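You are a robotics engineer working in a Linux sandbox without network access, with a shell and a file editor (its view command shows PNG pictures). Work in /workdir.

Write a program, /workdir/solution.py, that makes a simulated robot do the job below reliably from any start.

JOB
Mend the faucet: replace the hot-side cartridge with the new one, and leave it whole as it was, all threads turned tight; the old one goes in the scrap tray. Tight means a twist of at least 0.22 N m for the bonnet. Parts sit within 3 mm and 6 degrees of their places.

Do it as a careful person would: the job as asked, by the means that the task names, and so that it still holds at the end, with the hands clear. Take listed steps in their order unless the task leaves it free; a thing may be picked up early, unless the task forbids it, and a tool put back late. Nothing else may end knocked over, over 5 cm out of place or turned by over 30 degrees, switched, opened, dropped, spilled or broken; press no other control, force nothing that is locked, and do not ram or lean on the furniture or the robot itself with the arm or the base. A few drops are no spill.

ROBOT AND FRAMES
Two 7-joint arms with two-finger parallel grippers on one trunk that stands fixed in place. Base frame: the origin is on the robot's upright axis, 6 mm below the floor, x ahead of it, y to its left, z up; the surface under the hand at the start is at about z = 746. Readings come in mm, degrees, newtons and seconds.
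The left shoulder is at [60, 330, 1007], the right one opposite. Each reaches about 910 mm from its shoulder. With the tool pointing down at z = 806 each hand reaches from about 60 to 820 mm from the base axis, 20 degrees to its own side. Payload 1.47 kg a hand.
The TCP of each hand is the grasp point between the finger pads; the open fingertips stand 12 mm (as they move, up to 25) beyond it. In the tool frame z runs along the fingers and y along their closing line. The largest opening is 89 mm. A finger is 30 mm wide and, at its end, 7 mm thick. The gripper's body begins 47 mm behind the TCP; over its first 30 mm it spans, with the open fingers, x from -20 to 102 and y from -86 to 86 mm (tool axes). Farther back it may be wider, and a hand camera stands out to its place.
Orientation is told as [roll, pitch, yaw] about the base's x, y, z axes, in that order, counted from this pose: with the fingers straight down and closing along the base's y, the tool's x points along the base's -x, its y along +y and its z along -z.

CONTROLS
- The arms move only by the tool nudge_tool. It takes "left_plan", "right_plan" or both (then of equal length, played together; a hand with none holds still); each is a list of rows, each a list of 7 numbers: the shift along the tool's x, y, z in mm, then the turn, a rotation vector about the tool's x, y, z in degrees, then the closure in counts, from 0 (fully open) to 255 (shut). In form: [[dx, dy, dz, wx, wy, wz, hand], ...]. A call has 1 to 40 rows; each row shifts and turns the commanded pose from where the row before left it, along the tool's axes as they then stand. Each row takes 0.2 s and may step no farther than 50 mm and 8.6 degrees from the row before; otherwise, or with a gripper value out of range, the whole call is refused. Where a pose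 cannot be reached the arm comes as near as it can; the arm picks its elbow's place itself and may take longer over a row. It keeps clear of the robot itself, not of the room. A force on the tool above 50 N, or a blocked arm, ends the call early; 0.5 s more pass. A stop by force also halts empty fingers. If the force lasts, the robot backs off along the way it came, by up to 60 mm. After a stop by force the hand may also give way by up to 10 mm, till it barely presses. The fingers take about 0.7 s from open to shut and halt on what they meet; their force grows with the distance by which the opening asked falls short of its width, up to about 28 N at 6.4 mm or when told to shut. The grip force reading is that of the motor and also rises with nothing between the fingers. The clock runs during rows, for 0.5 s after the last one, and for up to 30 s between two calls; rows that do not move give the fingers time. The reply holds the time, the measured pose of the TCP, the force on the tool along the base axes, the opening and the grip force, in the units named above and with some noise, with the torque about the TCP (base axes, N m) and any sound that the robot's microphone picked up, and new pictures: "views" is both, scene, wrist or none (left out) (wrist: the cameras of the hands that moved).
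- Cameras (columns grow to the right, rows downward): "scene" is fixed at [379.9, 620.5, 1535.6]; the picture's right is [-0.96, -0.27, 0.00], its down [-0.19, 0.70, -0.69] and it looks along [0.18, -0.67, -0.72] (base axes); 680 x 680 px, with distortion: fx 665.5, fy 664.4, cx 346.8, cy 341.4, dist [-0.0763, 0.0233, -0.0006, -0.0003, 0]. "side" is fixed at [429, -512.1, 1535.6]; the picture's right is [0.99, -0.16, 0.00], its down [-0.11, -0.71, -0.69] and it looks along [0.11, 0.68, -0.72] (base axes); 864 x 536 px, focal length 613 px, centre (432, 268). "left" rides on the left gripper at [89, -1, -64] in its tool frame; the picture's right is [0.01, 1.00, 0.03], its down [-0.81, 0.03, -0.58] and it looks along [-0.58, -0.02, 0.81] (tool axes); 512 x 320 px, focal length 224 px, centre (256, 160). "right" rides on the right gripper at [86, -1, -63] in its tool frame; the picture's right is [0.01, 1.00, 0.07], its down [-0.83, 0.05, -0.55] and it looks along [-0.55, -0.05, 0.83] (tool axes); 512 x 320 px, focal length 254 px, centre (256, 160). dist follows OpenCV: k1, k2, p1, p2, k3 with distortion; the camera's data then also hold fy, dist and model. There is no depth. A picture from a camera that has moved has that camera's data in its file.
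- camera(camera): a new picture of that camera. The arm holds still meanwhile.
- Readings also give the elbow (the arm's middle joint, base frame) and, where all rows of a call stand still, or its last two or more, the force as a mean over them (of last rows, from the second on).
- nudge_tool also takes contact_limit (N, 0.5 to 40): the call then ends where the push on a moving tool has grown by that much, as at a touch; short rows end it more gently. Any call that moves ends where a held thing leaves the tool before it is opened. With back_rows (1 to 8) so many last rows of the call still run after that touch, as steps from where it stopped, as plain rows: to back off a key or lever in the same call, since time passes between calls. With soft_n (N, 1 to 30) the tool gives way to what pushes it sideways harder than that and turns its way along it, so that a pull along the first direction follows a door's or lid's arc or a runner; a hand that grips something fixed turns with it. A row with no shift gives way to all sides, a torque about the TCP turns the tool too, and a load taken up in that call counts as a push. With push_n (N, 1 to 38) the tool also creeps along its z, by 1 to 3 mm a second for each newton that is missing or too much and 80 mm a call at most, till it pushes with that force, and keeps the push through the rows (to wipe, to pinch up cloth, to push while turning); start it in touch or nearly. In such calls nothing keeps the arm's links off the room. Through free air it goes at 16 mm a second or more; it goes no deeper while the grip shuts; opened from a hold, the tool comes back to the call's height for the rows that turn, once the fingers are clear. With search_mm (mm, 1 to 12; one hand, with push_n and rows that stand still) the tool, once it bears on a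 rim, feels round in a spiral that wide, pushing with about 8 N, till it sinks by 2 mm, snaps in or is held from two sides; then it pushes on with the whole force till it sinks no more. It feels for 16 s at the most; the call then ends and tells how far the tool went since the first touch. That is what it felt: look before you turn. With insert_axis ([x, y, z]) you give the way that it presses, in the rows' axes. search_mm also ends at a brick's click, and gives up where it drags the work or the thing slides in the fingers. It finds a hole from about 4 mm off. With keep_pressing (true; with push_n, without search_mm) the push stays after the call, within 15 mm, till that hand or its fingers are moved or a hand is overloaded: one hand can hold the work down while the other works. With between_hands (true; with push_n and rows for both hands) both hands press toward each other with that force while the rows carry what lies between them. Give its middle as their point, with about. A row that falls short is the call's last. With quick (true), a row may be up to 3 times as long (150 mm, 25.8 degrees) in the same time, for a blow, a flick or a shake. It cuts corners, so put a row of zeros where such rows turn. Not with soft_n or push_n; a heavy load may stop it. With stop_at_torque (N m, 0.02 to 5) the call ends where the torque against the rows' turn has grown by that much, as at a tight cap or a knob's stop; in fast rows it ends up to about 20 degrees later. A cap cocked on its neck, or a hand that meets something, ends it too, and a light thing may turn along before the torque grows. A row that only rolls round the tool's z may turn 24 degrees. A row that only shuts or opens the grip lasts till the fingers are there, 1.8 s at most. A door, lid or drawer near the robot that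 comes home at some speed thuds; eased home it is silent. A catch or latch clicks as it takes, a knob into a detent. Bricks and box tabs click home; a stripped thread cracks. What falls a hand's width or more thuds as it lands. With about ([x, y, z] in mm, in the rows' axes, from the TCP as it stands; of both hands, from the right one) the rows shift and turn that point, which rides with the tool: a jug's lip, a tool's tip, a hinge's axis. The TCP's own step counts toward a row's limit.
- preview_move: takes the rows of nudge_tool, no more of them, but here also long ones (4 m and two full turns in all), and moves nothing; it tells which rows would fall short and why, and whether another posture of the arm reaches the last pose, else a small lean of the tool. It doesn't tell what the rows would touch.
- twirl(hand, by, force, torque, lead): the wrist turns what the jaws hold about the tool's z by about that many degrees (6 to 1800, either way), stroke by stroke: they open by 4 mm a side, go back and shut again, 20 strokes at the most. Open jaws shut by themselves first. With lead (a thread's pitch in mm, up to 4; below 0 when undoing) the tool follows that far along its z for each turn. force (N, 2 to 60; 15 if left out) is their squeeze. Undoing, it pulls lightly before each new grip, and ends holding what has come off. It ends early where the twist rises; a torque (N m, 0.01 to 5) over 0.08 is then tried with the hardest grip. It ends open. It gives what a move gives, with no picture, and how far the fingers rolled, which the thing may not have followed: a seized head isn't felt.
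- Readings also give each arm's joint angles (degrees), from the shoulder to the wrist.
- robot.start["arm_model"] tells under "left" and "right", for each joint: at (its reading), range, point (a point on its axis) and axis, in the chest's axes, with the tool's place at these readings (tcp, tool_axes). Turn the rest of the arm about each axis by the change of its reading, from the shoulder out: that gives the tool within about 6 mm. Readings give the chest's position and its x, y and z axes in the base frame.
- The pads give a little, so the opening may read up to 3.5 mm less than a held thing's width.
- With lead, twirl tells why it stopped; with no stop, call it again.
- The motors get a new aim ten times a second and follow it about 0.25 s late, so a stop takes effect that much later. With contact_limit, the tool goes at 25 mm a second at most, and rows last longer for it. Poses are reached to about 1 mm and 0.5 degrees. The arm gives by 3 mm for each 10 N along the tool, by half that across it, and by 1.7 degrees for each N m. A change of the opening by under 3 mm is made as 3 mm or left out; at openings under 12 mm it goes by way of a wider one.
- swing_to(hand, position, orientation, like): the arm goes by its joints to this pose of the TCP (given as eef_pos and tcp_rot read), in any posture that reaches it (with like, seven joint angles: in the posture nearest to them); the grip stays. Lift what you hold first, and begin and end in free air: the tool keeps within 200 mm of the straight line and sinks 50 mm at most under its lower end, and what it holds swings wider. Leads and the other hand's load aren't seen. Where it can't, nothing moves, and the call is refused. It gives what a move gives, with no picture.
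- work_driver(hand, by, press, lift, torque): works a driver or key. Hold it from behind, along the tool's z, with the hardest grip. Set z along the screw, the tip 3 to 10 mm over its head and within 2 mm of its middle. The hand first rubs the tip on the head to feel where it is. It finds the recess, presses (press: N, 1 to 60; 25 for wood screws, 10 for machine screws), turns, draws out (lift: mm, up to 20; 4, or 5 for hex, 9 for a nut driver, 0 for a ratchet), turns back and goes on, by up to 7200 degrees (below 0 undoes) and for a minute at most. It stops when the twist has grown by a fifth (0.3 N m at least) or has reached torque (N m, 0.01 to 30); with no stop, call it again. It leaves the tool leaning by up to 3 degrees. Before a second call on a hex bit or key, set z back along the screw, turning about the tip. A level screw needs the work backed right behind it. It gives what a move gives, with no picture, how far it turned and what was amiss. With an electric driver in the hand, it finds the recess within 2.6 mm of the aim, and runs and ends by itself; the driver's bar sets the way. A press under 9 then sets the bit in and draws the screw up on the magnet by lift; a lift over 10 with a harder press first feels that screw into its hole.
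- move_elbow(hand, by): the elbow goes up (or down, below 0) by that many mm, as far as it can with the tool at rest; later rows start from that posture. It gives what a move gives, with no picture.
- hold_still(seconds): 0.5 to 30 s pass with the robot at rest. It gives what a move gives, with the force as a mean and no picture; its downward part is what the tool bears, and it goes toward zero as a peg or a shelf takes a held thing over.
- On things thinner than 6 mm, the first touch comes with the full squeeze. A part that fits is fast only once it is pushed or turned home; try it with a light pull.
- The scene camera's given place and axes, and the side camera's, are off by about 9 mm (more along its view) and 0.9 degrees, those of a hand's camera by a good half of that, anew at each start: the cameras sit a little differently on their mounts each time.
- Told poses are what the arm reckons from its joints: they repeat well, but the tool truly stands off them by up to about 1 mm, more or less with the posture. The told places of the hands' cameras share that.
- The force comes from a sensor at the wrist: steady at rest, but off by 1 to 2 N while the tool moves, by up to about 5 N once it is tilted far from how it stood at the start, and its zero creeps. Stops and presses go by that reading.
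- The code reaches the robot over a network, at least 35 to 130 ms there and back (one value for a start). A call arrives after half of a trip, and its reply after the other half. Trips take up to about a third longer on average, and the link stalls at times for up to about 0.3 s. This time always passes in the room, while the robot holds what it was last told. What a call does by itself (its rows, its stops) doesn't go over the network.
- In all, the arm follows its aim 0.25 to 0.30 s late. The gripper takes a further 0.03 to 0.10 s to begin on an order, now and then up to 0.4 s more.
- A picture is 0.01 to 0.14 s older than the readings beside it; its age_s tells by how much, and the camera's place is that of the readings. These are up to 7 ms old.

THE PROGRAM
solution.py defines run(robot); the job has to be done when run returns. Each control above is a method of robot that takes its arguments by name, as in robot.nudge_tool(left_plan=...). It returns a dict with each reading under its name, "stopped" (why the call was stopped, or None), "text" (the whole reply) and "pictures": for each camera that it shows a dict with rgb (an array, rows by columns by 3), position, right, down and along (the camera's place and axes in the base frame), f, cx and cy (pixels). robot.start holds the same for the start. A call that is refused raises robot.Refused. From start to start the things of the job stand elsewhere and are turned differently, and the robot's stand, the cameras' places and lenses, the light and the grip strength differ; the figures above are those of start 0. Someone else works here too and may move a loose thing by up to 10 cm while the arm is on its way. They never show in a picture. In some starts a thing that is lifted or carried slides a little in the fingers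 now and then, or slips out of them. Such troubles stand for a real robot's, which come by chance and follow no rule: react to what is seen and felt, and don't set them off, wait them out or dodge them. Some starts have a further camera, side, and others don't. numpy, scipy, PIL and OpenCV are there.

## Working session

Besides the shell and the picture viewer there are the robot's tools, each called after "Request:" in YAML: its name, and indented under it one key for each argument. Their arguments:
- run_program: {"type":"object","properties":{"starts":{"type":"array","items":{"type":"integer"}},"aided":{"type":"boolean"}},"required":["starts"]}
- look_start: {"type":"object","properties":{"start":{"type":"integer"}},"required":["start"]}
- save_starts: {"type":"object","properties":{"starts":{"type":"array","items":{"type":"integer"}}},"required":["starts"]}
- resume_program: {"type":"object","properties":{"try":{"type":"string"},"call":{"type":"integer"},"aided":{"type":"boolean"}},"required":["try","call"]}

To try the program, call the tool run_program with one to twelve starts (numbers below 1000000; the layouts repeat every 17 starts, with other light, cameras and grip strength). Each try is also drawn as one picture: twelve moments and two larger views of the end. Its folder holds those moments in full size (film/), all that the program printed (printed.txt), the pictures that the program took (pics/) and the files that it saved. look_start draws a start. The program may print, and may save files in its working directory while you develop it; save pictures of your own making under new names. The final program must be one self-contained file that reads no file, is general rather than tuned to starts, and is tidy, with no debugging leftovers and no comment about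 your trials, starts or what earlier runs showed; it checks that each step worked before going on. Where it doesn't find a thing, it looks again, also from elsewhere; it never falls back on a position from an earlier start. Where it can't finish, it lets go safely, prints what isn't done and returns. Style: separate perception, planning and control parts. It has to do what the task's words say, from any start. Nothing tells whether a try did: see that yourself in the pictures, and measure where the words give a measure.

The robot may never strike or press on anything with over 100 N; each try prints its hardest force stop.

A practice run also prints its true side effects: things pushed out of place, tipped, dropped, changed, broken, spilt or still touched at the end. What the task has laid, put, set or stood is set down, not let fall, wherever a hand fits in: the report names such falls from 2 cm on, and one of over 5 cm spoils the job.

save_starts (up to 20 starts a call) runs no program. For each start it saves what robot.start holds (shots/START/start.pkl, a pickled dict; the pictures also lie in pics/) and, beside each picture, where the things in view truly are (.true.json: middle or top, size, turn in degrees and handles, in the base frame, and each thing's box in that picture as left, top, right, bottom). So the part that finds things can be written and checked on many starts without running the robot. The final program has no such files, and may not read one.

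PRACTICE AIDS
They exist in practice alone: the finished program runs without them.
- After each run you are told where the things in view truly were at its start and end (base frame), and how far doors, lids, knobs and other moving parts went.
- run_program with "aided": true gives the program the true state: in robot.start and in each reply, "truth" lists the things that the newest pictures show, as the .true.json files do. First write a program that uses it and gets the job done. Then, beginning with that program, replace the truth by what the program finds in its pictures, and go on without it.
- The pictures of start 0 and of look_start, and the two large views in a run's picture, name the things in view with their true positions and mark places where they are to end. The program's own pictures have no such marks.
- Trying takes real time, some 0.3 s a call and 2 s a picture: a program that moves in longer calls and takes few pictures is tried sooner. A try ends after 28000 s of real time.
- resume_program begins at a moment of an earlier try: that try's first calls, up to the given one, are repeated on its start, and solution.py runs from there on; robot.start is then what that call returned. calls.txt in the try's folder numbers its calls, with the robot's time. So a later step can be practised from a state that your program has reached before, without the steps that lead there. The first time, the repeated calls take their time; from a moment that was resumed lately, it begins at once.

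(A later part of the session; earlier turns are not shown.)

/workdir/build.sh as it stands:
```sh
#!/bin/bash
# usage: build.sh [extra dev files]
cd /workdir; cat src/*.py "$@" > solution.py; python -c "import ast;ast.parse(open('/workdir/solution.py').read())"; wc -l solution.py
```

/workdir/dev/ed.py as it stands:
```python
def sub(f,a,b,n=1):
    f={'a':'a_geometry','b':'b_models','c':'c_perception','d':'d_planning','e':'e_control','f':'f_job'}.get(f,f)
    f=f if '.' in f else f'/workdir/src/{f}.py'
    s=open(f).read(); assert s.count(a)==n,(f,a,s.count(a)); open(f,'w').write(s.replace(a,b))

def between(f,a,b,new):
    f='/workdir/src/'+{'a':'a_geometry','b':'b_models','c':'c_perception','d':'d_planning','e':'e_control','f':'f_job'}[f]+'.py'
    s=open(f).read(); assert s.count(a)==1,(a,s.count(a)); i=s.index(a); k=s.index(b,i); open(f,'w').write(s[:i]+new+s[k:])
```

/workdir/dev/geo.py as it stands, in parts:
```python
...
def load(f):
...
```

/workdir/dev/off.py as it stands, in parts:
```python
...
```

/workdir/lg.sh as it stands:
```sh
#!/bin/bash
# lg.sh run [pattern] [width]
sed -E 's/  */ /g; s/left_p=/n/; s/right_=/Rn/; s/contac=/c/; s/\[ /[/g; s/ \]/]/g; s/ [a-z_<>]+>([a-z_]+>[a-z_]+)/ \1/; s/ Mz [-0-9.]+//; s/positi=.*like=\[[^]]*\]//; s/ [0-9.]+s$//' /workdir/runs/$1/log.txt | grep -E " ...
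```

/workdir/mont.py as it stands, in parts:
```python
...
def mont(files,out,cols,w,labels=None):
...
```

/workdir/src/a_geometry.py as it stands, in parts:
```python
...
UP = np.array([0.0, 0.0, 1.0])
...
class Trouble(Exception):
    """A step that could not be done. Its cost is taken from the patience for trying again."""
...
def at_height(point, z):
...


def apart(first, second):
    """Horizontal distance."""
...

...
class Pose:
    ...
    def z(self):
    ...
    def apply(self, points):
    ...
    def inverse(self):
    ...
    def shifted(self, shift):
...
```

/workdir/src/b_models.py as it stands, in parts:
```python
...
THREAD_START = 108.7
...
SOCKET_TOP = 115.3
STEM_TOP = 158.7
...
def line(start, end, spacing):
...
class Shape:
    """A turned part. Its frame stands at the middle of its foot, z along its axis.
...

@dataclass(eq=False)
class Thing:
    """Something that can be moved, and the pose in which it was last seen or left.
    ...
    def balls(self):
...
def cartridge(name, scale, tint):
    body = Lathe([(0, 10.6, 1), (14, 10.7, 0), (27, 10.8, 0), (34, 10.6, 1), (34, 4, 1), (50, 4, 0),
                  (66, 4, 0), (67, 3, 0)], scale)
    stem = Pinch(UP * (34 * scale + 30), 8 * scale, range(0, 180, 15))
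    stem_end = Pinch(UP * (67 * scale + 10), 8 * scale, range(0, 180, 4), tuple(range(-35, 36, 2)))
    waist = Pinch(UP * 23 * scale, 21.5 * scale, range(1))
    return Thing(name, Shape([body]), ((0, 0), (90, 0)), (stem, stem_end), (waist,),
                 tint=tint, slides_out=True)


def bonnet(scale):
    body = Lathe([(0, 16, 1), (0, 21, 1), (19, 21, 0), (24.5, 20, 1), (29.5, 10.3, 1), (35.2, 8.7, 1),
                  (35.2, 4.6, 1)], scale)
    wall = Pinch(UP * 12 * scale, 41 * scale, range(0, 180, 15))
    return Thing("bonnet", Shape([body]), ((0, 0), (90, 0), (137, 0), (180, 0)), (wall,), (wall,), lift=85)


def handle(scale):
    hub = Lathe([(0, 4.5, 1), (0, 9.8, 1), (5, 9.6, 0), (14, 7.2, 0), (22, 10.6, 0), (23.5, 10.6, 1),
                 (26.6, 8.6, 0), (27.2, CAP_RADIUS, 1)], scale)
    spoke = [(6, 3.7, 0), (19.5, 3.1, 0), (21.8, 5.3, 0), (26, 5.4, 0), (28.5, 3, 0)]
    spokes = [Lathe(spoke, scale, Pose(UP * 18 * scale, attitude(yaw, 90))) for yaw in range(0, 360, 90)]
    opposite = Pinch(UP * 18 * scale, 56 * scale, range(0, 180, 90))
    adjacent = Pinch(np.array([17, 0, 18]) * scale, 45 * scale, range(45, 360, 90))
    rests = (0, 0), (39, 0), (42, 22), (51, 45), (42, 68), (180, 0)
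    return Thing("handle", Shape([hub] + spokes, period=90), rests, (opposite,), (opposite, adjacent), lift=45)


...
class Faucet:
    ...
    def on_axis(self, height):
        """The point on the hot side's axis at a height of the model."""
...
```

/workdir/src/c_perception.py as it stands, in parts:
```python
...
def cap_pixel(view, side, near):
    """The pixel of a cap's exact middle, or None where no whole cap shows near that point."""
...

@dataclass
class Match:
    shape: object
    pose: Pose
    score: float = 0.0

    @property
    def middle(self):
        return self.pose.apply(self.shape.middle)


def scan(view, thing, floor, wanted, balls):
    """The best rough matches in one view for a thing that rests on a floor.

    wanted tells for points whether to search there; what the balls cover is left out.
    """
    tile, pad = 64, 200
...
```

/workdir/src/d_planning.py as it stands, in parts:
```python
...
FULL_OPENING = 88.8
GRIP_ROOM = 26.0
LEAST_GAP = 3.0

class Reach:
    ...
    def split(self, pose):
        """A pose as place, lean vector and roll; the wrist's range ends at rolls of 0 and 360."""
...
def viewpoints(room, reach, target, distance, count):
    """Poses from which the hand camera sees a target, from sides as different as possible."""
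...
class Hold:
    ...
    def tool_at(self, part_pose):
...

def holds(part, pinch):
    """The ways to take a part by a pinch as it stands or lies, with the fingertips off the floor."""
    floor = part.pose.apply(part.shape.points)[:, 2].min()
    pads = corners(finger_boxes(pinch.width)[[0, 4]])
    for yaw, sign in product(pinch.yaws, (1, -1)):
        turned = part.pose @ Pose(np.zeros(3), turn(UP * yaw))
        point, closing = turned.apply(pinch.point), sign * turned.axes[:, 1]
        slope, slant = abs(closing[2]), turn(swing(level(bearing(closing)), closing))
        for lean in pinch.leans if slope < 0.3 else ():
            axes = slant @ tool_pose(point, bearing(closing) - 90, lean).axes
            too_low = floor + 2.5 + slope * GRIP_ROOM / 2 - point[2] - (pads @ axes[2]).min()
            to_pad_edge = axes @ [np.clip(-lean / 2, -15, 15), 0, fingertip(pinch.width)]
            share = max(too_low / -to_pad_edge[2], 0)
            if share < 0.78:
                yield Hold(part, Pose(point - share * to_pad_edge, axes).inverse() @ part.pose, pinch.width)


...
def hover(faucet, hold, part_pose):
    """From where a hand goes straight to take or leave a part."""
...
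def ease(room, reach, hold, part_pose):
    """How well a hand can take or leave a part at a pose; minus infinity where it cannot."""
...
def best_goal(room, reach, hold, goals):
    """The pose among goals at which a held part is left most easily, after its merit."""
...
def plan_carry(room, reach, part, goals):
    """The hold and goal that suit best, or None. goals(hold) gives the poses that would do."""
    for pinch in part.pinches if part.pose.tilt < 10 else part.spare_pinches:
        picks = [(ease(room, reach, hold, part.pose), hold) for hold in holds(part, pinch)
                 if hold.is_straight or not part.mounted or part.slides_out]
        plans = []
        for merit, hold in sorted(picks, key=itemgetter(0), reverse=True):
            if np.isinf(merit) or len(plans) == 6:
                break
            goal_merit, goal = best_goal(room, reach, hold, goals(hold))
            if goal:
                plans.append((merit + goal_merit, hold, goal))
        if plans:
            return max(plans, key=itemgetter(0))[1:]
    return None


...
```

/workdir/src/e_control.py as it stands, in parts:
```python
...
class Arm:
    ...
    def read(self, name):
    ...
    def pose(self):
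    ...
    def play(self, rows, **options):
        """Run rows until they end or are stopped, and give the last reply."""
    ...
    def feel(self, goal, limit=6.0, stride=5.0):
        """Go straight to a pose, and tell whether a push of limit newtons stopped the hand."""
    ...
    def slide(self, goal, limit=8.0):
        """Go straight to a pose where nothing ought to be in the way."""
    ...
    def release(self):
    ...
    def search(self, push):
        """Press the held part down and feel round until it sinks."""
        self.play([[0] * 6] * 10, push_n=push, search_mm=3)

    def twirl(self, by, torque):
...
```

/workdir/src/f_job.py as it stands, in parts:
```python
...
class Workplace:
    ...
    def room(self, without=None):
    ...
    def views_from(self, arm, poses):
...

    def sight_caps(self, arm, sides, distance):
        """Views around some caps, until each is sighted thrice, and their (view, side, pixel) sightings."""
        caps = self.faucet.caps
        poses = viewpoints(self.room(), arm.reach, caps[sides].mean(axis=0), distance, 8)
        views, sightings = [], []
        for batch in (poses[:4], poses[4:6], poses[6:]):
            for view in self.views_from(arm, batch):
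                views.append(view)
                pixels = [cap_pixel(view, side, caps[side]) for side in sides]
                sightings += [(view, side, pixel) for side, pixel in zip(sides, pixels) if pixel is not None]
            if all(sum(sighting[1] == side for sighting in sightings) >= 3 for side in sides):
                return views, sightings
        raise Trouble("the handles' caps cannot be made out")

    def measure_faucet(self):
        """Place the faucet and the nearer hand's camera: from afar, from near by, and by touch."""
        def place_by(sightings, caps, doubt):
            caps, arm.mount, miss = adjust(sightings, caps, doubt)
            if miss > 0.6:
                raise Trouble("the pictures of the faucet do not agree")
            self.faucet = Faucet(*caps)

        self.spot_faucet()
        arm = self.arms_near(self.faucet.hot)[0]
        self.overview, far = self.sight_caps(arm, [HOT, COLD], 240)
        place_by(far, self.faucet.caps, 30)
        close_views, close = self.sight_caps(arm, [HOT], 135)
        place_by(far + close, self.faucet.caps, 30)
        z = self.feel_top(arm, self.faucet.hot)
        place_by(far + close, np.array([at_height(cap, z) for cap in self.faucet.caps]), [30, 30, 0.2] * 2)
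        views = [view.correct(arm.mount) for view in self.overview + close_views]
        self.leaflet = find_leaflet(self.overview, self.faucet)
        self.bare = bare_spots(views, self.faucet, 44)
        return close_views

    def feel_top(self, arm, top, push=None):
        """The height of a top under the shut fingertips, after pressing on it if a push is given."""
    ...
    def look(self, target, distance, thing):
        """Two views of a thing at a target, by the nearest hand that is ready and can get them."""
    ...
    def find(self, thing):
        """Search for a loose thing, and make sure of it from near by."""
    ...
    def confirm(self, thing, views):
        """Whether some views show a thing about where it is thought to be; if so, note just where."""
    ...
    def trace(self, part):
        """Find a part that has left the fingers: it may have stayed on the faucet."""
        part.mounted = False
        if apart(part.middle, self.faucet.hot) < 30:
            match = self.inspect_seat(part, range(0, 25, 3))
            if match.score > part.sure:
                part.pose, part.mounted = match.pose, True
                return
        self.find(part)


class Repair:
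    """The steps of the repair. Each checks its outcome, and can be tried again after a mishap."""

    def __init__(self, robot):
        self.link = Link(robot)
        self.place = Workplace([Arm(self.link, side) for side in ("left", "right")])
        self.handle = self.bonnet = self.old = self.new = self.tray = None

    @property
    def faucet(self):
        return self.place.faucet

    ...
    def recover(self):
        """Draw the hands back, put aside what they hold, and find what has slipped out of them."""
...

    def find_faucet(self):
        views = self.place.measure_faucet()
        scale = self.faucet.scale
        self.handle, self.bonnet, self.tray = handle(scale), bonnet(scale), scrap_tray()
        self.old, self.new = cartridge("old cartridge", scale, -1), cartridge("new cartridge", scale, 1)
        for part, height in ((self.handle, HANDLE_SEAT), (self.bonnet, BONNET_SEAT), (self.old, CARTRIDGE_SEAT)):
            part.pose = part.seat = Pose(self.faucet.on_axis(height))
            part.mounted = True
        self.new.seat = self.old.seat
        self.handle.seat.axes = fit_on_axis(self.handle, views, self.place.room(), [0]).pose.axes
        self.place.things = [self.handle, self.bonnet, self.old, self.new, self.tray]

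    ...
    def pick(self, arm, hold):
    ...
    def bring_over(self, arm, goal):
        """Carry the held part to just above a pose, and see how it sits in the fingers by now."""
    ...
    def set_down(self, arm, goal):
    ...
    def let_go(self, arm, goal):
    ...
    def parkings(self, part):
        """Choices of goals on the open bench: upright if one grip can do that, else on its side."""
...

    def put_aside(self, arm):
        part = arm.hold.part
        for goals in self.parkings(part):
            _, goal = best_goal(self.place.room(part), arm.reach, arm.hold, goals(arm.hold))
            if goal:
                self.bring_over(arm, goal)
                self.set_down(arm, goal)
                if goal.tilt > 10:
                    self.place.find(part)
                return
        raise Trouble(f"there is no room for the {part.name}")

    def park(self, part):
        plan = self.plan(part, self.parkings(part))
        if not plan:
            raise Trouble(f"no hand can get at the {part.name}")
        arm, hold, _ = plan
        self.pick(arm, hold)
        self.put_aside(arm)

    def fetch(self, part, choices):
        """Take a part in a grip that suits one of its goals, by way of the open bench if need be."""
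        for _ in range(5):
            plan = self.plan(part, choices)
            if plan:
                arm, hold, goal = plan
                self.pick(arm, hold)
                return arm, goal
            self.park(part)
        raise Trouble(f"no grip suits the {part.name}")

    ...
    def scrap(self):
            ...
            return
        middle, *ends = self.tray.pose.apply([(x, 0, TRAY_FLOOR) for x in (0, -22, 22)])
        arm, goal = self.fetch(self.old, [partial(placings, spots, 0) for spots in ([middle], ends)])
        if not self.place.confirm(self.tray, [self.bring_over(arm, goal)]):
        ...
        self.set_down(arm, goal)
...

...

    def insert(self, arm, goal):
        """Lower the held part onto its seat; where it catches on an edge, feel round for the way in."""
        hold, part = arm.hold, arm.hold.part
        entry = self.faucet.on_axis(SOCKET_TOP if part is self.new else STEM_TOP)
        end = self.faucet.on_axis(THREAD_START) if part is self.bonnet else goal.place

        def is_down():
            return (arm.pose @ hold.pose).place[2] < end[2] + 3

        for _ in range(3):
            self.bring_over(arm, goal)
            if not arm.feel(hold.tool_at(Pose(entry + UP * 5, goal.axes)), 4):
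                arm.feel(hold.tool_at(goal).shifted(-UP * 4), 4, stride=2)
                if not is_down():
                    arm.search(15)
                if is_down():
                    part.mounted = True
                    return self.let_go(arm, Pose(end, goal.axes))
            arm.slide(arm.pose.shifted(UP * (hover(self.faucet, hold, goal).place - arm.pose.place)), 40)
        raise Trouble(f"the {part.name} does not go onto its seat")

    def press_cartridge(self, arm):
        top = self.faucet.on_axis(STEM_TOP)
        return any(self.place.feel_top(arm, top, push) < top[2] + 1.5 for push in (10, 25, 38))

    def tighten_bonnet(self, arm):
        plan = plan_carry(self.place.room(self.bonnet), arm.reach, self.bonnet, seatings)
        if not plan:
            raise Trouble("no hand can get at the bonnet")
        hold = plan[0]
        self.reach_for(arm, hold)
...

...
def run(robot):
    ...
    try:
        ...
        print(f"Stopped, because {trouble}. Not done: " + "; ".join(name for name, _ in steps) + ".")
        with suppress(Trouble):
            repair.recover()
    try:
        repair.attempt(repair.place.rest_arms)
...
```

```bash
cd /workdir && cat > /tmp/e.py <<'E'
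exec(open('/workdir/dev/ed.py').read())
# --- models
between('b','@dataclass\nclass Pinch:','@dataclass(eq=False)','''@dataclass
class Pinch:
    """A spot at which a part can be taken, in the part's frame, and the ways to come at it.

    Turned by each of the yaws, the pads close on the point along y, or along z if lengthwise.
    The tool may lean about that line. The fingertips keep above the height of the shoulder.
    """
    point: np.ndarray
    width: float
    yaws: range
    leans: tuple = (*range(-32, 33, 8), 45, 60)
    shoulder: float = 0.0
    lengthwise: bool = False


''')
between('b','    stem = Pinch(UP * (34','def bonnet(scale)','''    stem = Pinch(UP * (34 * scale + 30), 8 * scale, range(0, 180, 15), shoulder=34 * scale + 3)
    stem_end = Pinch(UP * (67 * scale + 10), 8 * scale, range(0, 180, 4), tuple(range(-35, 36, 2)))
    waist = Pinch(UP * 23 * scale, 21.5 * scale, range(1))
    ends = Pinch(np.array([0, 8, 33.5 * scale]), 67 * scale, range(0, 360, 180), lengthwise=True)
    return Thing(name, Shape([body]), ((0, 0), (90, 0)), (stem, stem_end), (waist, ends),
                 tint=tint, slides_out=True)


''')
sub('b','''    return Thing("bonnet", Shape([body]), ((0, 0), (90, 0), (137, 0), (180, 0)), (wall,), (wall,), lift=85)''',
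'''    ends = Pinch(UP * 17.6 * scale, 35 * scale, range(1), lengthwise=True)
    rests = (0, 0), (90, 0), (137, 0), (180, 0)
    return Thing("bonnet", Shape([body]), rests, (wall,), (wall, ends), lift=85)''')
sub('b','''    return Thing("handle", Shape([hub] + spokes, period=90), rests, (opposite,), (opposite, adjacent), lift=45)''',
'''    pinches = opposite, adjacent
    return Thing("handle", Shape([hub] + spokes, period=90), rests, pinches, pinches, lift=45)''')
# --- planning
sub('d','GRIP_ROOM = 26.0\n','GRIP_SLACKS = 26.0, 10.0\n')
between('d','@dataclass\nclass Hold:','    @property\n    def is_straight','''@dataclass
class Hold:
    """A part between the fingers: its pose in the tool frame, its width there, and the opening that frees it."""
    part: Thing
    pose: Pose
    width: float
    opening: float

    @property
    def lean(self):
        """By how much the tool leans when the part is upright."""
        return np.copysign(180 - self.pose.tilt, self.pose.z[0])

''')
sub('d','def holds(part, pinch):','def holds(part, pinch, slack=GRIP_SLACKS[0]):')
sub('d','''    floor = part.pose.apply(part.shape.points)[:, 2].min()
''','''    floor = part.pose.apply(part.shape.points)[:, 2].min() + pinch.shoulder
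    opening = min(pinch.width + slack, FULL_OPENING)
''')
sub('d','slope * GRIP_ROOM / 2','slope * slack / 2')
sub('d','''                yield Hold(part, Pose(point - share * to_pad_edge, axes).inverse() @ part.pose, pinch.width)''',
'''                tool = Pose(point - share * to_pad_edge, axes)
                yield Hold(part, tool.inverse() @ part.pose, pinch.width, opening)''')
sub('d','''    for pinch in part.pinches if part.pose.tilt < 10 else part.spare_pinches:
        picks = [(ease(room, reach, hold, part.pose), hold) for hold in holds(part, pinch)''',
'''    for pinch, slack in product(part.pinches if part.pose.tilt < 10 else part.spare_pinches, GRIP_SLACKS):
        picks = [(ease(room, reach, hold, part.pose), hold) for hold in holds(part, pinch, slack)''')
# --- job
between('f','    def sight_caps','    def measure_faucet','''    def sight_caps(self, arm, sides, distance):
        """Views around some caps, until each is sighted thrice, and their (view, side, pixel) sightings."""
        def sight_from(poses):
            for view in self.views_from(arm, poses):
                views.append(view)
                pixels = {side: cap_pixel(view, side, caps[side]) for side in sides}
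                sightings.extend((view, side, pixel) for side, pixel in pixels.items() if pixel is not None)

        caps, views, sightings = self.faucet.caps, [], []
        sight_from(viewpoints(self.room(), arm.reach, caps[sides].mean(axis=0), distance, 4))
        for wanted in sides:
            further = viewpoints(self.room(), arm.reach, caps[wanted], 180, 16)[2:]
            while sum(side == wanted for _, side, _ in sightings) < 3:
                if not further:
                    raise Trouble("the handles' caps cannot be made out")
                sight_from([further.pop(0)])
        return views, sightings

''')
sub('f','''                return
        self.find(part)


class Repair''','''                return
        self.find(part)
        for other in self.neighbours(part):
            if not self.confirm(other, self.look(other.middle, 220, other)):
                self.find(other)

    def neighbours(self, part):
        """The loose things close to a part, nearest first."""
        gaps = {other: apart(other.balls[:, :3], part.middle).min() for other in self.things
                if other is not part and other.pose and not other.mounted}
        return [other for other in sorted(gaps, key=gaps.get) if gaps[other] < 70]


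class Repair''')
sub('f','"""Find a part that has left the fingers: it may have stayed on the faucet."""','"""Find a part that has left the fingers: it may have stayed on the faucet, or struck other things."""')
between('f','    def put_aside','    def fetch','''    def put_aside(self, arm):
        """Leave the held part on the open bench, if need be with the fingertips landing just before it."""
        hold, part = arm.hold, arm.hold.part
        for goals, rise in product(self.parkings(part), (0 * UP, 6 * UP)):
            _, goal = best_goal(self.place.room(part), arm.reach, hold, [goal.shifted(rise) for goal in goals(hold)])
            if goal:
                self.bring_over(arm, goal)
                self.set_down(arm, goal.shifted(-rise))
                if goal.tilt > 10:
                    self.place.find(part)
                return
        raise Trouble(f"there is no room for the {part.name}")

    def park(self, part):
        """Move a part to the open bench; where no hand can get at it, move a part that is next to it."""
        for candidate in [part] + self.place.neighbours(part):
            plan = self.plan(candidate, self.parkings(candidate))
            if plan:
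                arm, hold, _ = plan
                self.pick(arm, hold)
                return self.put_aside(arm)
        raise Trouble(f"no hand can get at the {part.name}")

''')
between('f','    def insert(self','    def tighten_bonnet','''    def insert(self, arm, goal):
        """Lower the held part onto its seat: feel round where it catches, and push where it is tight."""
        hold, part = arm.hold, arm.hold.part
        entry = self.faucet.on_axis(SOCKET_TOP if part is self.new else STEM_TOP)
        end = self.faucet.on_axis(THREAD_START) if part is self.bonnet else goal.place

        def above(point):
            return (arm.pose @ hold.pose).place[2] - point[2]

        for _ in range(3):
            self.bring_over(arm, goal)
            home = hold.tool_at(goal)
            if not arm.feel(hold.tool_at(Pose(entry + UP * 5, goal.axes)), 4):
                arm.feel(home.shifted(-UP * 4), 4, stride=2)
                if above(end) > 3 and (above(entry) > -2.5 or part is self.bonnet):
                    arm.search(12)
                if part is not self.bonnet and above(end) > 1.5 and above(entry) < -2.5:
                    arm.feel(home.shifted(-UP * 15), 35, stride=1.2)
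                    arm.feel(Pose(at_height(home.place, arm.pose.place[2]), home.axes), 10)
                if above(end) < 3:
                    part.mounted = True
                    return self.let_go(arm, Pose(end, goal.axes))
            arm.slide(arm.pose.shifted(UP * (hover(self.faucet, hold, goal).place - arm.pose.place)), 40)
        raise Trouble(f"the {part.name} does not go onto its seat")

    def press_cartridge(self, arm):
        top = self.faucet.on_axis(STEM_TOP)
        return any(self.place.feel_top(arm, top, push) < top[2] + 1.5 for push in (None, 25, 38))

''')
sub('e','''        """Press the held part down and feel round until it sinks."""
        self.play([[0] * 6] * 10, push_n=push, search_mm=3)
''','''        """Press the held part down and feel round until it sinks. A last touch takes the load off the arm."""
        self.play([[0] * 6] * 10, push_n=push, search_mm=3)
        self.feel(self.pose.shifted(-UP * 10), 2, stride=1.2)
''')
E
python /tmp/e.py; grep -n "GRIP_ROOM" src/*; grep -h -A1 "press_cartridge\|<genexpr>>feel_top>feel" runs/02[1-3]*/log.txt | grep "contac=3 " | cut -c1-120; for r in 021_start12 022_start2 022_start16 023_start9 023_start10 023_start14; do ./lg.sh $r find_leaflet | tail -1; done
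```

```text
#123 t460 <genexpr>>feel_top>feel left_p=14 contac=3 [670.9 149.7 924.2] [-0.1 -0.1 69.7] F [0.  0.4 0.8] Mz -0.01 w 0.0
#105 t315 <genexpr>>feel_top>feel left_p=14 contac=3 [678.6  72.5 923.7] [  0.   -0.1 -69.7] F [-0.2 -0.3  0.6] Mz -0.01
#322 t755 <genexpr>>feel_top>feel left_p=13 contac=3 [660.6 184.6 928.5] [ -0.2   0.  179.8] F [-1.   0.5  1.6] Mz 0.0 w
#157 t434 <genexpr>>feel_top>feel left_p=13 contac=3 [657.3  92.1 906.4] [  -0.2   -0.2 -150.1] F [-0.2 -0.1  0.9] Mz 0.
#136 t404 <genexpr>>feel_top>feel left_p=14 contac=3 [687.1  70.4 929.9] [ -0.2   0.1 149.7] F [-0.4 -0.1  1. ] Mz 0.01 
#108 t355 <genexpr>>feel_top>feel left_p=14 contac=3 [678.2  73.2 923.7] [ -0.1   0.  150.5] F [-0.3 -0.6  0.1] Mz -0.01
#117 t428 <genexpr>>feel_top>feel left_p=14 contac=3 [731.7 305.2 925. ] [  -0.1    0.  -174.6] F [-0.2  0.1 -0.2] Mz 0.
 * find_leaflet [136.3 48.4 0.] 1 bench 734.6 scale 1.045
 * find_leaflet [139.8 -105.2 0.] -0 bench 731.1 scale 0.954
 * find_leaflet [120.6 30.3 0.] 7 bench 732.2 scale 1.087
 * find_leaflet [108.9 47.6 0.] 5 bench 739.4 scale 1.017
 * find_leaflet [100. 47.1 0.] 10 bench 740.7 scale 1.040
 * find_leaflet [81.4 -74.5 0.] 1 bench 737.6 scale 1.021
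```

```bash
cd /workdir && cat > /tmp/e.py <<'E'
exec(open('/workdir/dev/ed.py').read())
sub('d','sign * turned.axes[:, 1]','sign * turned.axes[:, 2 if pinch.lengthwise else 1]')
between('f','    def park(self','    def fetch','''    def park(self, *parts):
        """Move the first of some parts that a hand can get at to the open bench."""
        for part in parts:
            plan = self.plan(part, self.parkings(part))
            if plan:
                arm, hold, _ = plan
                self.pick(arm, hold)
                return self.put_aside(arm)
        raise Trouble(f"no hand can get at the {parts[0].name}")

''')
sub('f','''                return arm, goal
            self.park(part)
''','''                return arm, goal
            self.park(part, *(other for other in self.place.neighbours(part) if other is not self.old))
''')
sub('f','''"""Take a part in a grip that suits one of its goals, by way of the open bench if need be."""''','''"""Take a part in a grip that suits one of its goals. If need be, first move it or what is in the way."""''')
sub('f','< top[2] + 1.5 for push','< top[2] + 1 for push')
sub('f','''            return
        middle, *ends''','''            return
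        if self.tray.pose is None:
            self.place.find(self.tray)
        middle, *ends''')
sub('f','''    def find_faucet(self):''','''    def give_up(self):
        """Leave nothing in the hands: what cannot be put aside is set down where it is."""
        with suppress(Trouble):
            self.recover()
        for arm in self.place.arms:
            with suppress(Trouble):
                if arm.hold:
                    above = arm.pose
                    arm.feel(Pose(at_height(above.place, self.faucet.bench), above.axes), 3.5, stride=2)
                    arm.release()
                    arm.slide(above)

    def find_faucet(self):''')
sub('f','''        with suppress(Trouble):
            repair.recover()
''','''        repair.give_up()
''')
E
python /tmp/e.py; ./build.sh dev/harness.py
```

```text
1817 solution.py
```

Request:
run_program:
  starts: [0,1,6,4,5,7,8,11,13,15]
  aided: true

```text
start 0: the program ran to its end; ended at 744 s after 207 calls; force stops 0; side effects: none; picture: runs/029_start0/film.png
truly, at the start (base frame, mm): new cartridge middle [479.0, 150.0, 782.0], turned 15.0 degrees; bonnet middle [634.0, 226.0, 876.0], turned -137.0 degrees; hot cross handle middle [634.0, 226.0, 912.0], turned -87.0 degrees; bonnet middle [646.0, 14.0, 874.0], turned -87.0 degrees; cold cross handle middle [646.0, 14.0, 912.0], turned -87.0 degrees; scrap dish top [540.0, -120.0, 750.0], turned -70.0 degrees; scrap tray middle [540.0, -120.0, 758.0], turned -70.0 degrees
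truly, at the end (base frame, mm): new cartridge middle [634.0, 226.0, 878.0], turned 13.0 degrees; bonnet middle [634.0, 226.0, 874.0], turned 41.0 degrees; hot cross handle middle [634.0, 226.0, 912.0], turned -88.0 degrees; bonnet middle [646.0, 14.0, 874.0], turned -87.0 degrees; cold cross handle middle [646.0, 14.0, 912.0], turned -87.0 degrees; hot-side cartridge middle [538.0, -121.0, 786.0], turned 137.0 degrees; scrap dish top [540.0, -120.0, 750.0], turned -70.0 degrees
TROUBLE the handle does not stay where it was seen | The faucet is mended, and the old cartridge is in the scrap tray. | END real 694 s cpu 92

start 1: the program ran to its end; ended at 703 s after 187 calls; force stops 0; side effects: none; picture: runs/029_start1/film.png
truly, at the start (base frame, mm): new cartridge middle [431.0, 109.0, 786.0], turned 169.0 degrees; bonnet middle [694.0, 169.0, 883.0], turned 53.0 degrees; hot cross handle middle [694.0, 169.0, 921.0], turned -94.0 degrees; bonnet middle [680.0, -51.0, 882.0], turned -94.0 degrees; cold cross handle middle [680.0, -51.0, 921.0], turned -94.0 degrees; scrap dish top [582.0, -165.0, 753.0], turned -79.0 degrees
truly, at the end (base frame, mm): new cartridge middle [696.0, 168.0, 887.0], turned 138.0 degrees; bonnet middle [475.0, 134.0, 769.0], turned 150.0 degrees; hot cross handle middle [617.0, 193.0, 768.0], turned -90.0 degrees; bonnet middle [680.0, -51.0, 882.0], turned -94.0 degrees; cold cross handle middle [680.0, -51.0, 921.0], turned -94.0 degrees; hot-side cartridge middle [581.0, -162.0, 790.0], turned -105.0 degrees; scrap dish top [582.0, -165.0, 753.0], turned -79.0 degrees; dark slat middle [570.0, -515.0, 756.0], turned 177.0 degrees; dark slat middle [579.0, -472.0, 756.0], turned 176.0 degrees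; dark slat middle [573.0, -564.0, 756.0], turned 176.0 degrees
TROUBLE the handle slipped out of the fingers | TROUBLE the bonnet slipped out of the fingers | TROUBLE the robot refused a call (it found no way there; nothing moved) | TROUBLE the bonnet slipped out of the fingers | TROUBLE no hand can get at the bonnet | TROUBLE no hand can get at the bonnet | TROUBLE no hand can get at the bonnet | TROUBLE no hand can get at the bonnet | TROUBLE no hand can get at the bonnet | Stopped, because no hand can get at the bonnet. Not done: screw the bonnet tight; press the handle on. | END real 748 s cpu 229

start 6: the program ran to its end; ended at 422 s after 148 calls; force stops 0; side effects: none; picture: runs/029_start6/film.png
truly, at the start (base frame, mm): new cartridge middle [613.0, 298.0, 776.0], turned 53.0 degrees; bonnet middle [677.0, 47.0, 871.0], turned 77.0 degrees; hot cross handle middle [677.0, 47.0, 908.0], turned -96.0 degrees; bonnet middle [654.0, -165.0, 870.0], turned -96.0 degrees; cold cross handle middle [654.0, -165.0, 908.0], turned -96.0 degrees; scrap dish top [528.0, -118.0, 745.0], turned -105.0 degrees; dark slat middle [495.0, -726.0, 748.0], turned 176.0 degrees; dark slat middle [527.0, -677.0, 748.0], turned 174.0 degrees; dark slat middle [532.0, -631.0, 748.0], turned 174.0 degrees; dark slat middle [537.0, -586.0, 748.0], turned 174.0 degrees; slatted base middle [534.0, -880.0, 799.0], turned -96.0 degrees; acorn cap middle [648.0, -713.0, 751.0], turned 115.0 degrees; acorn cap middle [629.0, -555.0, 751.0], turned 39.0 degrees; dark slat middle [587.0, -496.0, 748.0], turned -153.0 degrees; acorn cap middle [716.0, -662.0, 751.0], turned 96.0 degrees
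truly, at the end (base frame, mm): new cartridge middle [613.0, 298.0, 776.0], turned 53.0 degrees; bonnet middle [545.0, 201.0, 759.0], turned -45.0 degrees; hot cross handle middle [546.0, 100.0, 755.0], turned -59.0 degrees; bonnet middle [654.0, -165.0, 870.0], turned -96.0 degrees; cold cross handle middle [654.0, -165.0, 908.0], turned -96.0 degrees; hot-side cartridge middle [709.0, -31.0, 784.0], turned 86.0 degrees; scrap dish top [528.0, -118.0, 745.0], turned -105.0 degrees; dark slat middle [537.0, -586.0, 748.0], turned 174.0 degrees; dark slat middle [532.0, -631.0, 748.0], turned 174.0 degrees; dark slat middle [587.0, -496.0, 748.0], turned -153.0 degrees
TROUBLE the old cartridge slipped out of the fingers | TROUBLE the old cartridge slipped out of the fingers | TROUBLE no hand can get at the old cartridge | TROUBLE no hand can get at the old cartridge | TROUBLE no hand can get at the old cartridge | TROUBLE no hand can get at the old cartridge | TROUBLE no hand can get at the old cartridge | Stopped, because no hand can get at the old cartridge. Not done: put the old cartridge in the tray; seat the new cartridge; screw the bonnet tight; press the handle on. | END real 437 s cpu 66

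start 4: the program ran to its end; ended at 594 s after 165 calls; force stops 0; side effects: none; picture: runs/029_start4/film.png
truly, at the start (base frame, mm): new cartridge middle [447.0, 185.0, 780.0], turned -120.0 degrees; bonnet middle [678.0, 170.0, 871.0], turned -84.0 degrees; hot cross handle middle [678.0, 170.0, 908.0], turned -84.0 degrees; bonnet middle [699.0, -37.0, 871.0], turned -84.0 degrees; cold cross handle middle [699.0, -37.0, 908.0], turned -84.0 degrees; scrap dish top [610.0, -200.0, 749.0], turned -88.0 degrees; scrap tray middle [610.0, -200.0, 756.0], turned -88.0 degrees
truly, at the end (base frame, mm): new cartridge middle [678.0, 170.0, 875.0], turned -121.0 degrees; bonnet middle [678.0, 170.0, 871.0], turned -69.0 degrees; hot cross handle middle [678.0, 170.0, 908.0], turned -84.0 degrees; bonnet middle [699.0, -37.0, 871.0], turned -84.0 degrees; cold cross handle middle [699.0, -37.0, 908.0], turned -84.0 degrees; hot-side cartridge middle [608.0, -200.0, 784.0], turned -88.0 degrees; scrap dish top [610.0, -200.0, 749.0], turned -88.0 degrees
The faucet is mended, and the old cartridge is in the scrap tray. | END real 547 s cpu 42

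start 5: the program ran to its end; ended at 739 s after 220 calls; force stops 0; side effects: none; picture: runs/029_start5/film.png
truly, at the start (base frame, mm): new cartridge middle [685.0, 258.0, 784.0], turned -17.0 degrees; bonnet middle [704.0, 165.0, 875.0], turned -90.0 degrees; hot cross handle middle [704.0, 165.0, 912.0], turned -90.0 degrees; bonnet middle [703.0, -43.0, 875.0], turned -90.0 degrees; cold cross handle middle [703.0, -43.0, 912.0], turned -90.0 degrees; scrap dish top [597.0, -191.0, 754.0], turned -76.0 degrees; scrap tray middle [597.0, -191.0, 761.0], turned -76.0 degrees
truly, at the end (base frame, mm): new cartridge middle [705.0, 164.0, 879.0], turned -116.0 degrees; bonnet middle [704.0, 165.0, 875.0], turned 126.0 degrees; hot cross handle middle [704.0, 165.0, 912.0], turned 0.0 degrees; bonnet middle [703.0, -43.0, 875.0], turned -90.0 degrees; cold cross handle middle [703.0, -43.0, 912.0], turned -90.0 degrees; hot-side cartridge middle [598.0, -191.0, 789.0], turned -85.0 degrees; scrap dish top [597.0, -191.0, 754.0], turned -76.0 degrees
TROUBLE the bonnet slipped out of the fingers | TROUBLE the handle slipped out of the fingers | TROUBLE the handle slipped out of the fingers | The faucet is mended, and the old cartridge is in the scrap tray. | END real 686 s cpu 105

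start 7: the program ran to its end; ended at 591 s after 173 calls; force stops 0; side effects: none; picture: runs/029_start7/film.png
truly, at the start (base frame, mm): new cartridge middle [561.0, 191.0, 775.0], turned -82.0 degrees; bonnet middle [655.0, 90.0, 860.0], turned 16.0 degrees; hot cross handle middle [655.0, 90.0, 895.0], turned -94.0 degrees; bonnet middle [643.0, -104.0, 860.0], turned -94.0 degrees; cold cross handle middle [643.0, -104.0, 895.0], turned -94.0 degrees; scrap dish top [552.0, -251.0, 746.0], turned -99.0 degrees
truly, at the end (base frame, mm): new cartridge middle [655.0, 91.0, 864.0], turned -21.0 degrees; bonnet middle [655.0, 90.0, 860.0], turned -31.0 degrees; hot cross handle middle [655.0, 90.0, 895.0], turned -93.0 degrees; bonnet middle [643.0, -104.0, 860.0], turned -94.0 degrees; cold cross handle middle [643.0, -104.0, 895.0], turned -94.0 degrees; hot-side cartridge middle [553.0, -252.0, 779.0], turned -164.0 degrees; scrap dish top [552.0, -251.0, 746.0], turned -99.0 degrees; dark slat middle [523.0, -437.0, 749.0], turned -142.0 degrees; dark slat middle [499.0, -594.0, 749.0], turned -172.0 degrees; dark slat middle [549.0, -539.0, 749.0], turned 176.0 degrees
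The faucet is mended, and the old cartridge is in the scrap tray. | END real 563 s cpu 46

start 8: the program ran to its end; ended at 515 s after 155 calls; force stops 0; side effects: none; picture: runs/029_start8/film.png
truly, at the start (base frame, mm): new cartridge middle [587.0, 182.0, 768.0], turned -18.0 degrees; bonnet middle [686.0, 119.0, 852.0], turned 24.0 degrees; hot cross handle middle [686.0, 119.0, 885.0], turned -84.0 degrees; bonnet middle [707.0, -69.0, 851.0], turned -84.0 degrees; cold cross handle middle [707.0, -69.0, 885.0], turned -84.0 degrees; scrap dish top [623.0, -210.0, 741.0], turned -67.0 degrees; scrap tray middle [623.0, -210.0, 748.0], turned -67.0 degrees
truly, at the end (base frame, mm): new cartridge middle [687.0, 119.0, 855.0], turned -38.0 degrees; bonnet middle [686.0, 119.0, 851.0], turned 167.0 degrees; hot cross handle middle [686.0, 119.0, 885.0], turned -83.0 degrees; bonnet middle [707.0, -69.0, 851.0], turned -84.0 degrees; cold cross handle middle [707.0, -69.0, 885.0], turned -84.0 degrees; hot-side cartridge middle [626.0, -211.0, 772.0], turned -31.0 degrees; scrap dish top [623.0, -210.0, 741.0], turned -67.0 degrees
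The faucet is mended, and the old cartridge is in the scrap tray. | END real 486 s cpu 41

start 11: the program ran to its end; ended at 678 s after 214 calls; force stops 0; side effects: none; picture: runs/029_start11/film.png
truly, at the start (base frame, mm): new cartridge middle [528.0, 335.0, 777.0], turned 163.0 degrees; bonnet middle [647.0, 79.0, 864.0], turned -92.0 degrees; hot cross handle middle [647.0, 79.0, 900.0], turned -92.0 degrees; bonnet middle [642.0, -121.0, 864.0], turned -92.0 degrees; cold cross handle middle [642.0, -121.0, 900.0], turned -92.0 degrees; scrap dish top [546.0, -244.0, 748.0], turned -93.0 degrees; scrap tray middle [546.0, -244.0, 755.0], turned -93.0 degrees
truly, at the end (base frame, mm): new cartridge middle [647.0, 78.0, 868.0], turned 161.0 degrees; bonnet middle [647.0, 79.0, 864.0], turned 76.0 degrees; hot cross handle middle [647.0, 79.0, 900.0], turned 179.0 degrees; bonnet middle [642.0, -121.0, 864.0], turned -92.0 degrees; cold cross handle middle [642.0, -121.0, 900.0], turned -92.0 degrees; hot-side cartridge middle [546.0, -244.0, 781.0], turned -147.0 degrees; scrap dish top [546.0, -244.0, 748.0], turned -93.0 degrees; dark slat middle [554.0, -477.0, 750.0], turned -164.0 degrees; dark slat middle [576.0, -560.0, 750.0], turned 179.0 degrees
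TROUBLE the handle slipped out of the fingers | The faucet is mended, and the old cartridge is in the scrap tray. | END real 602 s cpu 75

start 13: the program ran to its end; ended at 635 s after 189 calls; force stops 0; side effects: none; picture: runs/029_start13/film.png
truly, at the start (base frame, mm): new cartridge middle [587.0, 140.0, 774.0], turned 163.0 degrees; bonnet middle [701.0, 144.0, 863.0], turned -94.0 degrees; hot cross handle middle [701.0, 144.0, 899.0], turned -94.0 degrees; bonnet middle [686.0, -58.0, 863.0], turned -94.0 degrees; cold cross handle middle [686.0, -58.0, 899.0], turned -94.0 degrees; scrap dish top [580.0, -212.0, 744.0], turned -75.0 degrees; scrap tray middle [580.0, -212.0, 751.0], turned -75.0 degrees
truly, at the end (base frame, mm): new cartridge middle [701.0, 144.0, 867.0], turned -77.0 degrees; bonnet middle [701.0, 144.0, 863.0], turned -121.0 degrees; hot cross handle middle [701.0, 144.0, 899.0], turned -3.0 degrees; bonnet middle [686.0, -58.0, 863.0], turned -94.0 degrees; cold cross handle middle [686.0, -58.0, 899.0], turned -94.0 degrees; hot-side cartridge middle [583.0, -214.0, 778.0], turned -118.0 degrees; scrap dish top [580.0, -212.0, 744.0], turned -75.0 degrees; dark slat middle [562.0, -466.0, 748.0], turned 178.0 degrees; dark slat middle [581.0, -533.0, 748.0], turned 176.0 degrees
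TROUBLE the handle slipped out of the fingers | The faucet is mended, and the old cartridge is in the scrap tray. | END real 636 s cpu 106

start 15: the program ran to its end; ended at 674 s after 225 calls; force stops 0; side effects: none; picture: runs/029_start15/film.png
truly, at the start (base frame, mm): new cartridge middle [557.0, 317.0, 763.0], turned 91.0 degrees; bonnet middle [640.0, 112.0, 851.0], turned -62.0 degrees; hot cross handle middle [640.0, 112.0, 884.0], turned -86.0 degrees; bonnet middle [652.0, -84.0, 849.0], turned -86.0 degrees; cold cross handle middle [652.0, -84.0, 884.0], turned -86.0 degrees; scrap dish top [554.0, -241.0, 734.0], turned -67.0 degrees
truly, at the end (base frame, mm): new cartridge middle [641.0, 112.0, 853.0], turned -102.0 degrees; bonnet middle [640.0, 112.0, 849.0], turned -138.0 degrees; hot cross handle middle [640.0, 112.0, 884.0], turned -86.0 degrees; bonnet middle [652.0, -84.0, 849.0], turned -86.0 degrees; cold cross handle middle [652.0, -84.0, 884.0], turned -86.0 degrees; hot-side cartridge middle [554.0, -242.0, 767.0], turned -2.0 degrees; scrap dish top [554.0, -241.0, 734.0], turned -67.0 degrees; dark slat middle [546.0, -527.0, 738.0], turned -173.0 degrees
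TROUBLE the new cartridge slipped out of the fingers | TROUBLE the new cartridge slipped out of the fingers | The faucet is mended, and the old cartridge is in the scrap tray. | END real 608 s cpu 64
```

```bash
cd /workdir && ./lg.sh 029_start1 '.' 170 | sed -n '/TROUBLE the bonnet slipped/,$p' | grep -v "pic \|set_opening" | grep -B9 -A3 "refused"; ./lg.sh 029_start1 '.' 230 | sed -n '/STEP screw the bonnet/,$p' | grep -v "pic \|set_opening\|refine" | head -32; echo ------; ./lg.sh 029_start6 '.' 230 | sed -n '/STEP put the old/,$p' | grep  "TROUB\|\* find\|^ T\|held thing\|plan_carry h" | head -32
```

```text
 * refine [526.5 238.4 787.] tilt0 yaw-120 s0.56 d[-0. -0. -0.]
 * confirm new cartridge True [526.5 238.4 787.] tilt0 yaw-120 s0.56
#128 t427 slide>feel n11 c5 [527. 237.8 817.5] [0. -0.1 -89.9] F [0.1 -0.1 -0.2] w 34.8 j-63,74
 T ('new c', [527, 239, 786], 32, 0)
 * refine [526.8 238.5 787.] tilt0 yaw-120 s0.32 d[0.2 0.1 0.]
#131 t431 slide>feel n11 c12 [526.4 238.2 867.7] [-0.1 0.3 -89.9] F [0.1 -0.2 -1.5] w 8.8 j-72,79
 T ('new c', [526, 239, 836], 32, 0)
#132 t434 rest_arms>sweep n14 [318.6 470.3 1105.4] [-0.1 -0.2 -50.4] F [-0.3 -0.2 -1.] w 8.8 j-152,79
 T ('new c', [318, 471, 1074], 71, 1)
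TROUBLE the robot refused a call (it found no way there; nothing moved)
#133 t444 travel>sweep n40 [522.4 247.1 916.9] [-0.3 0.1 67.6] F [0.2 -0.3 -0.7] w 8.8 j-131,-99
 T ('new c', [522, 246, 886], -171, 0)
#134 t445 travel>sweep n4 [529.2 239.4 867.6] [-0.3 0.1 60.1] F [0.1 -0.1 -1.6] w 8.8 j-134,-100
STEP screw the bonnet tight
 * plan_carry None
 * plan_carry None
 * plan_carry None
 * plan_carry None
 * plan_carry held[-8.8 0. -3.3] lean138 goal[530.5 277.9 773.2] tilt86
#161 t516 travel>sweep n18 [466.1 148.6 864.7] [-10.4 0. 65.9] F [0. 0. -0.4] w 0.0 j97,-72
 * confirm bonnet True [474.2 140. 770.5] tilt137 yaw73 s0.52
#164 t522 slide>feel n18 c5 [473.6 144.9 781.2] [-10.2 0.1 62.5] F [-0.2 -0.4 -0.4] w 71.2 j53,-62
 T ('bonne', [474, 142, 770], 146, 138)
#167 t525 slide>feel n19 c12 [469.8 146.6 821.6] [-10.3 0. 62.2] F [0.2 -0.1 -0.7] w 31.2 j69,-72 stopped in row 9 (left hand): the held thing left the tool; the commanded pose is now the measured one
 T ('bonne', [475, 134, 769], 150, 180)
TROUBLE the bonnet slipped out of the fingers
#169 t531 recover>feel n19 c40 [460.2 151.7 911.6] [-10.2 0. 62.2] F [-0.3 0. -0.8] w 71.2 j113,-73
#170 t534 rest_arms>sweep n13 [319.2 470.3 1106.3] [0.1 0. 114.7] F [-0.1 -0.2 -0.4] w 71.2 j141,-56
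#171 t538 rest_arms>unwind  [319. 470.9 1107.] [0.3 0.2 114.5] F [0. -0.1 -0.2] w 71.2 j0,-94
#172 t542 travel>sweep n15 [457.8 61.9 955.] [-0.1 -0.3 80.1] F [0.1 0. -0.2] w 71.2 j39,-63
#175 t547 travel>sweep n14 [551.2 141.7 958.3] [-0.1 -0.1 -179.8] F [0. 0. -0.3] w 88.8 j29,26
 * find_resting bonnet [475.2 133.3 769.4] tilt180 yaw180 s0.53 b0.98 | [731.3 74.8 797.2] tilt137 yaw-160 s0.42 b0.00 | [760.3 86.8 770.8] tilt137 yaw-163 s0.38 b0.00
#177 t555 travel>sweep n18 [474.4 138.5 854.3] [0. -0.2 -80.2] F [-0.1 -0.1 -0.1] w 88.8 j23,127
#179 t562 travel>sweep n30 [470.1 164.3 848.9] [-0.3 25. 100.] F [-0.2 0.3 -0.5] w 88.8 j9,-99
 * find_resting bonnet [475.8 134.7 769.5] tilt180 yaw180 s0.51 b0.96 | [494.5 151.5 773.3] tilt90 yaw-153 s0.08 b0.47
STEP screw the bonnet tight
 * plan_carry None
 * plan_carry None
 * plan_carry None
 * plan_carry None
 * plan_carry None
 * plan_carry None
TROUBLE no hand can get at the bonnet
#181 t596 recover>feel n20 c40 [465.5 190. 935.7] [-0.3 24.9 100.1] F [-0.4 0. -0.7] w 88.8 j6,-92
STEP screw the bonnet tight
------
 * plan_carry held[9.5 0. 67.4] lean-8 goal[528.6 -118.8 744.6] tilt0
#76 t258 slide>feel n12 c40 [676.5 46.1 958.2] [0. -8. 30.2] F [0.2 0.2 0.] w 0.0 j17,-115 stopped in row 12 (left hand): the held thing left the tool; the commanded pose is now the measured one
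 T ('hot-s', [581, 11, 783], 11, 14)
TROUBLE the old cartridge slipped out of the fingers
 T ('hot-s', [589, 16, 777], 66, 2)
 T ('hot-s', [589, 17, 776], 66, 0)
 * find_resting old cartridge [588.9 17.4 776.5] tilt0 yaw0 s0.50 b0.10 | [184.6 -413.2 752.3] tilt90 yaw-99 s0.32 b0.09 | [576.8 -85.4 756.4] tilt90 yaw166 s0.26 b0.15
 * find_resting old cartridge [589.4 17.1 776.6] tilt0 yaw-0 s0.50 b0.05 | [600.1 -5.6 752.3] tilt90 yaw-64 s0.28 b0.27
 * plan_carry held[9.5 0. 67.4] lean-8 goal[526. -117.5 744.7] tilt0
 T ('hot-s', [590, 17, 776], 66, 0)
 T ('hot-s', [593, 21, 826], 66, 0)
#107 t327 travel>sweep n30 [573.4 -21.5 1001.2] [1.9 -3.1 -165.9] F [0.5 0.1 0.1] w 0.0 j-4,45 heard: thud stopped in row 11 (left hand): the held thing left the tool; the commanded pose is now the measured one
 T ('hot-s', [709, -30, 784], 86, 90)
TROUBLE the old cartridge slipped out of the fingers
 T ('hot-s', [709, -31, 784], 86, 90)
 * find_resting old cartridge [672.2 119.6 752.4] tilt90 yaw-8 s-0.06 b0.58 | [707.5 115.5 752.3] tilt90 yaw-9 s-0.07 b0.61 | [697.5 -6.6 778.] tilt90 yaw45 s-0.11 b0.97
 * find_resting old cartridge [715.9 -29.2 778.] tilt90 yaw175 s0.24 b0.46 | [692.6 -226.2 778.] tilt90 yaw-105 s0.15 b0.53 | [719.9 -233.9 752.3] tilt90 yaw-104 s0.12 b0.50
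 * find_resting old cartridge [708.8 -31.1 778.] tilt90 yaw176 s0.36 b0.06 | [675.6 -29.1 778.] tilt90 yaw-13 s0.27 b0.14
TROUBLE no hand can get at the old cartridge
TROUBLE no hand can get at the old cartridge
TROUBLE no hand can get at the old cartridge
TROUBLE no hand can get at the old cartridge
TROUBLE no hand can get at the old cartridge
```

```bash
cd /workdir && cat > dev/last.py <<'E'
exec(open('/workdir/dev/off.py').read())
ims=[];lab=[]
for a in sys.argv[1:]:
    run,_,sel=a.partition(':')
    R=pickle.load(open(f'runs/{run}/rec.pkl','rb'))
    rs=[r for r in R if str(r['n']) in sel.split(',')] if sel and not sel.startswith('-') else R[int(sel or -2):]
    for r in rs: ims.append(r['pic']['rgb'][...,::-1].copy()); lab.append(f"{run}#{r['n']}")
mont.mont(ims,'my/m.png',min(len(ims),3) if len(ims)!=4 else 2,512,lab)
E
python dev/last.py 029_start1 029_start6
```

```text
(no output)
```

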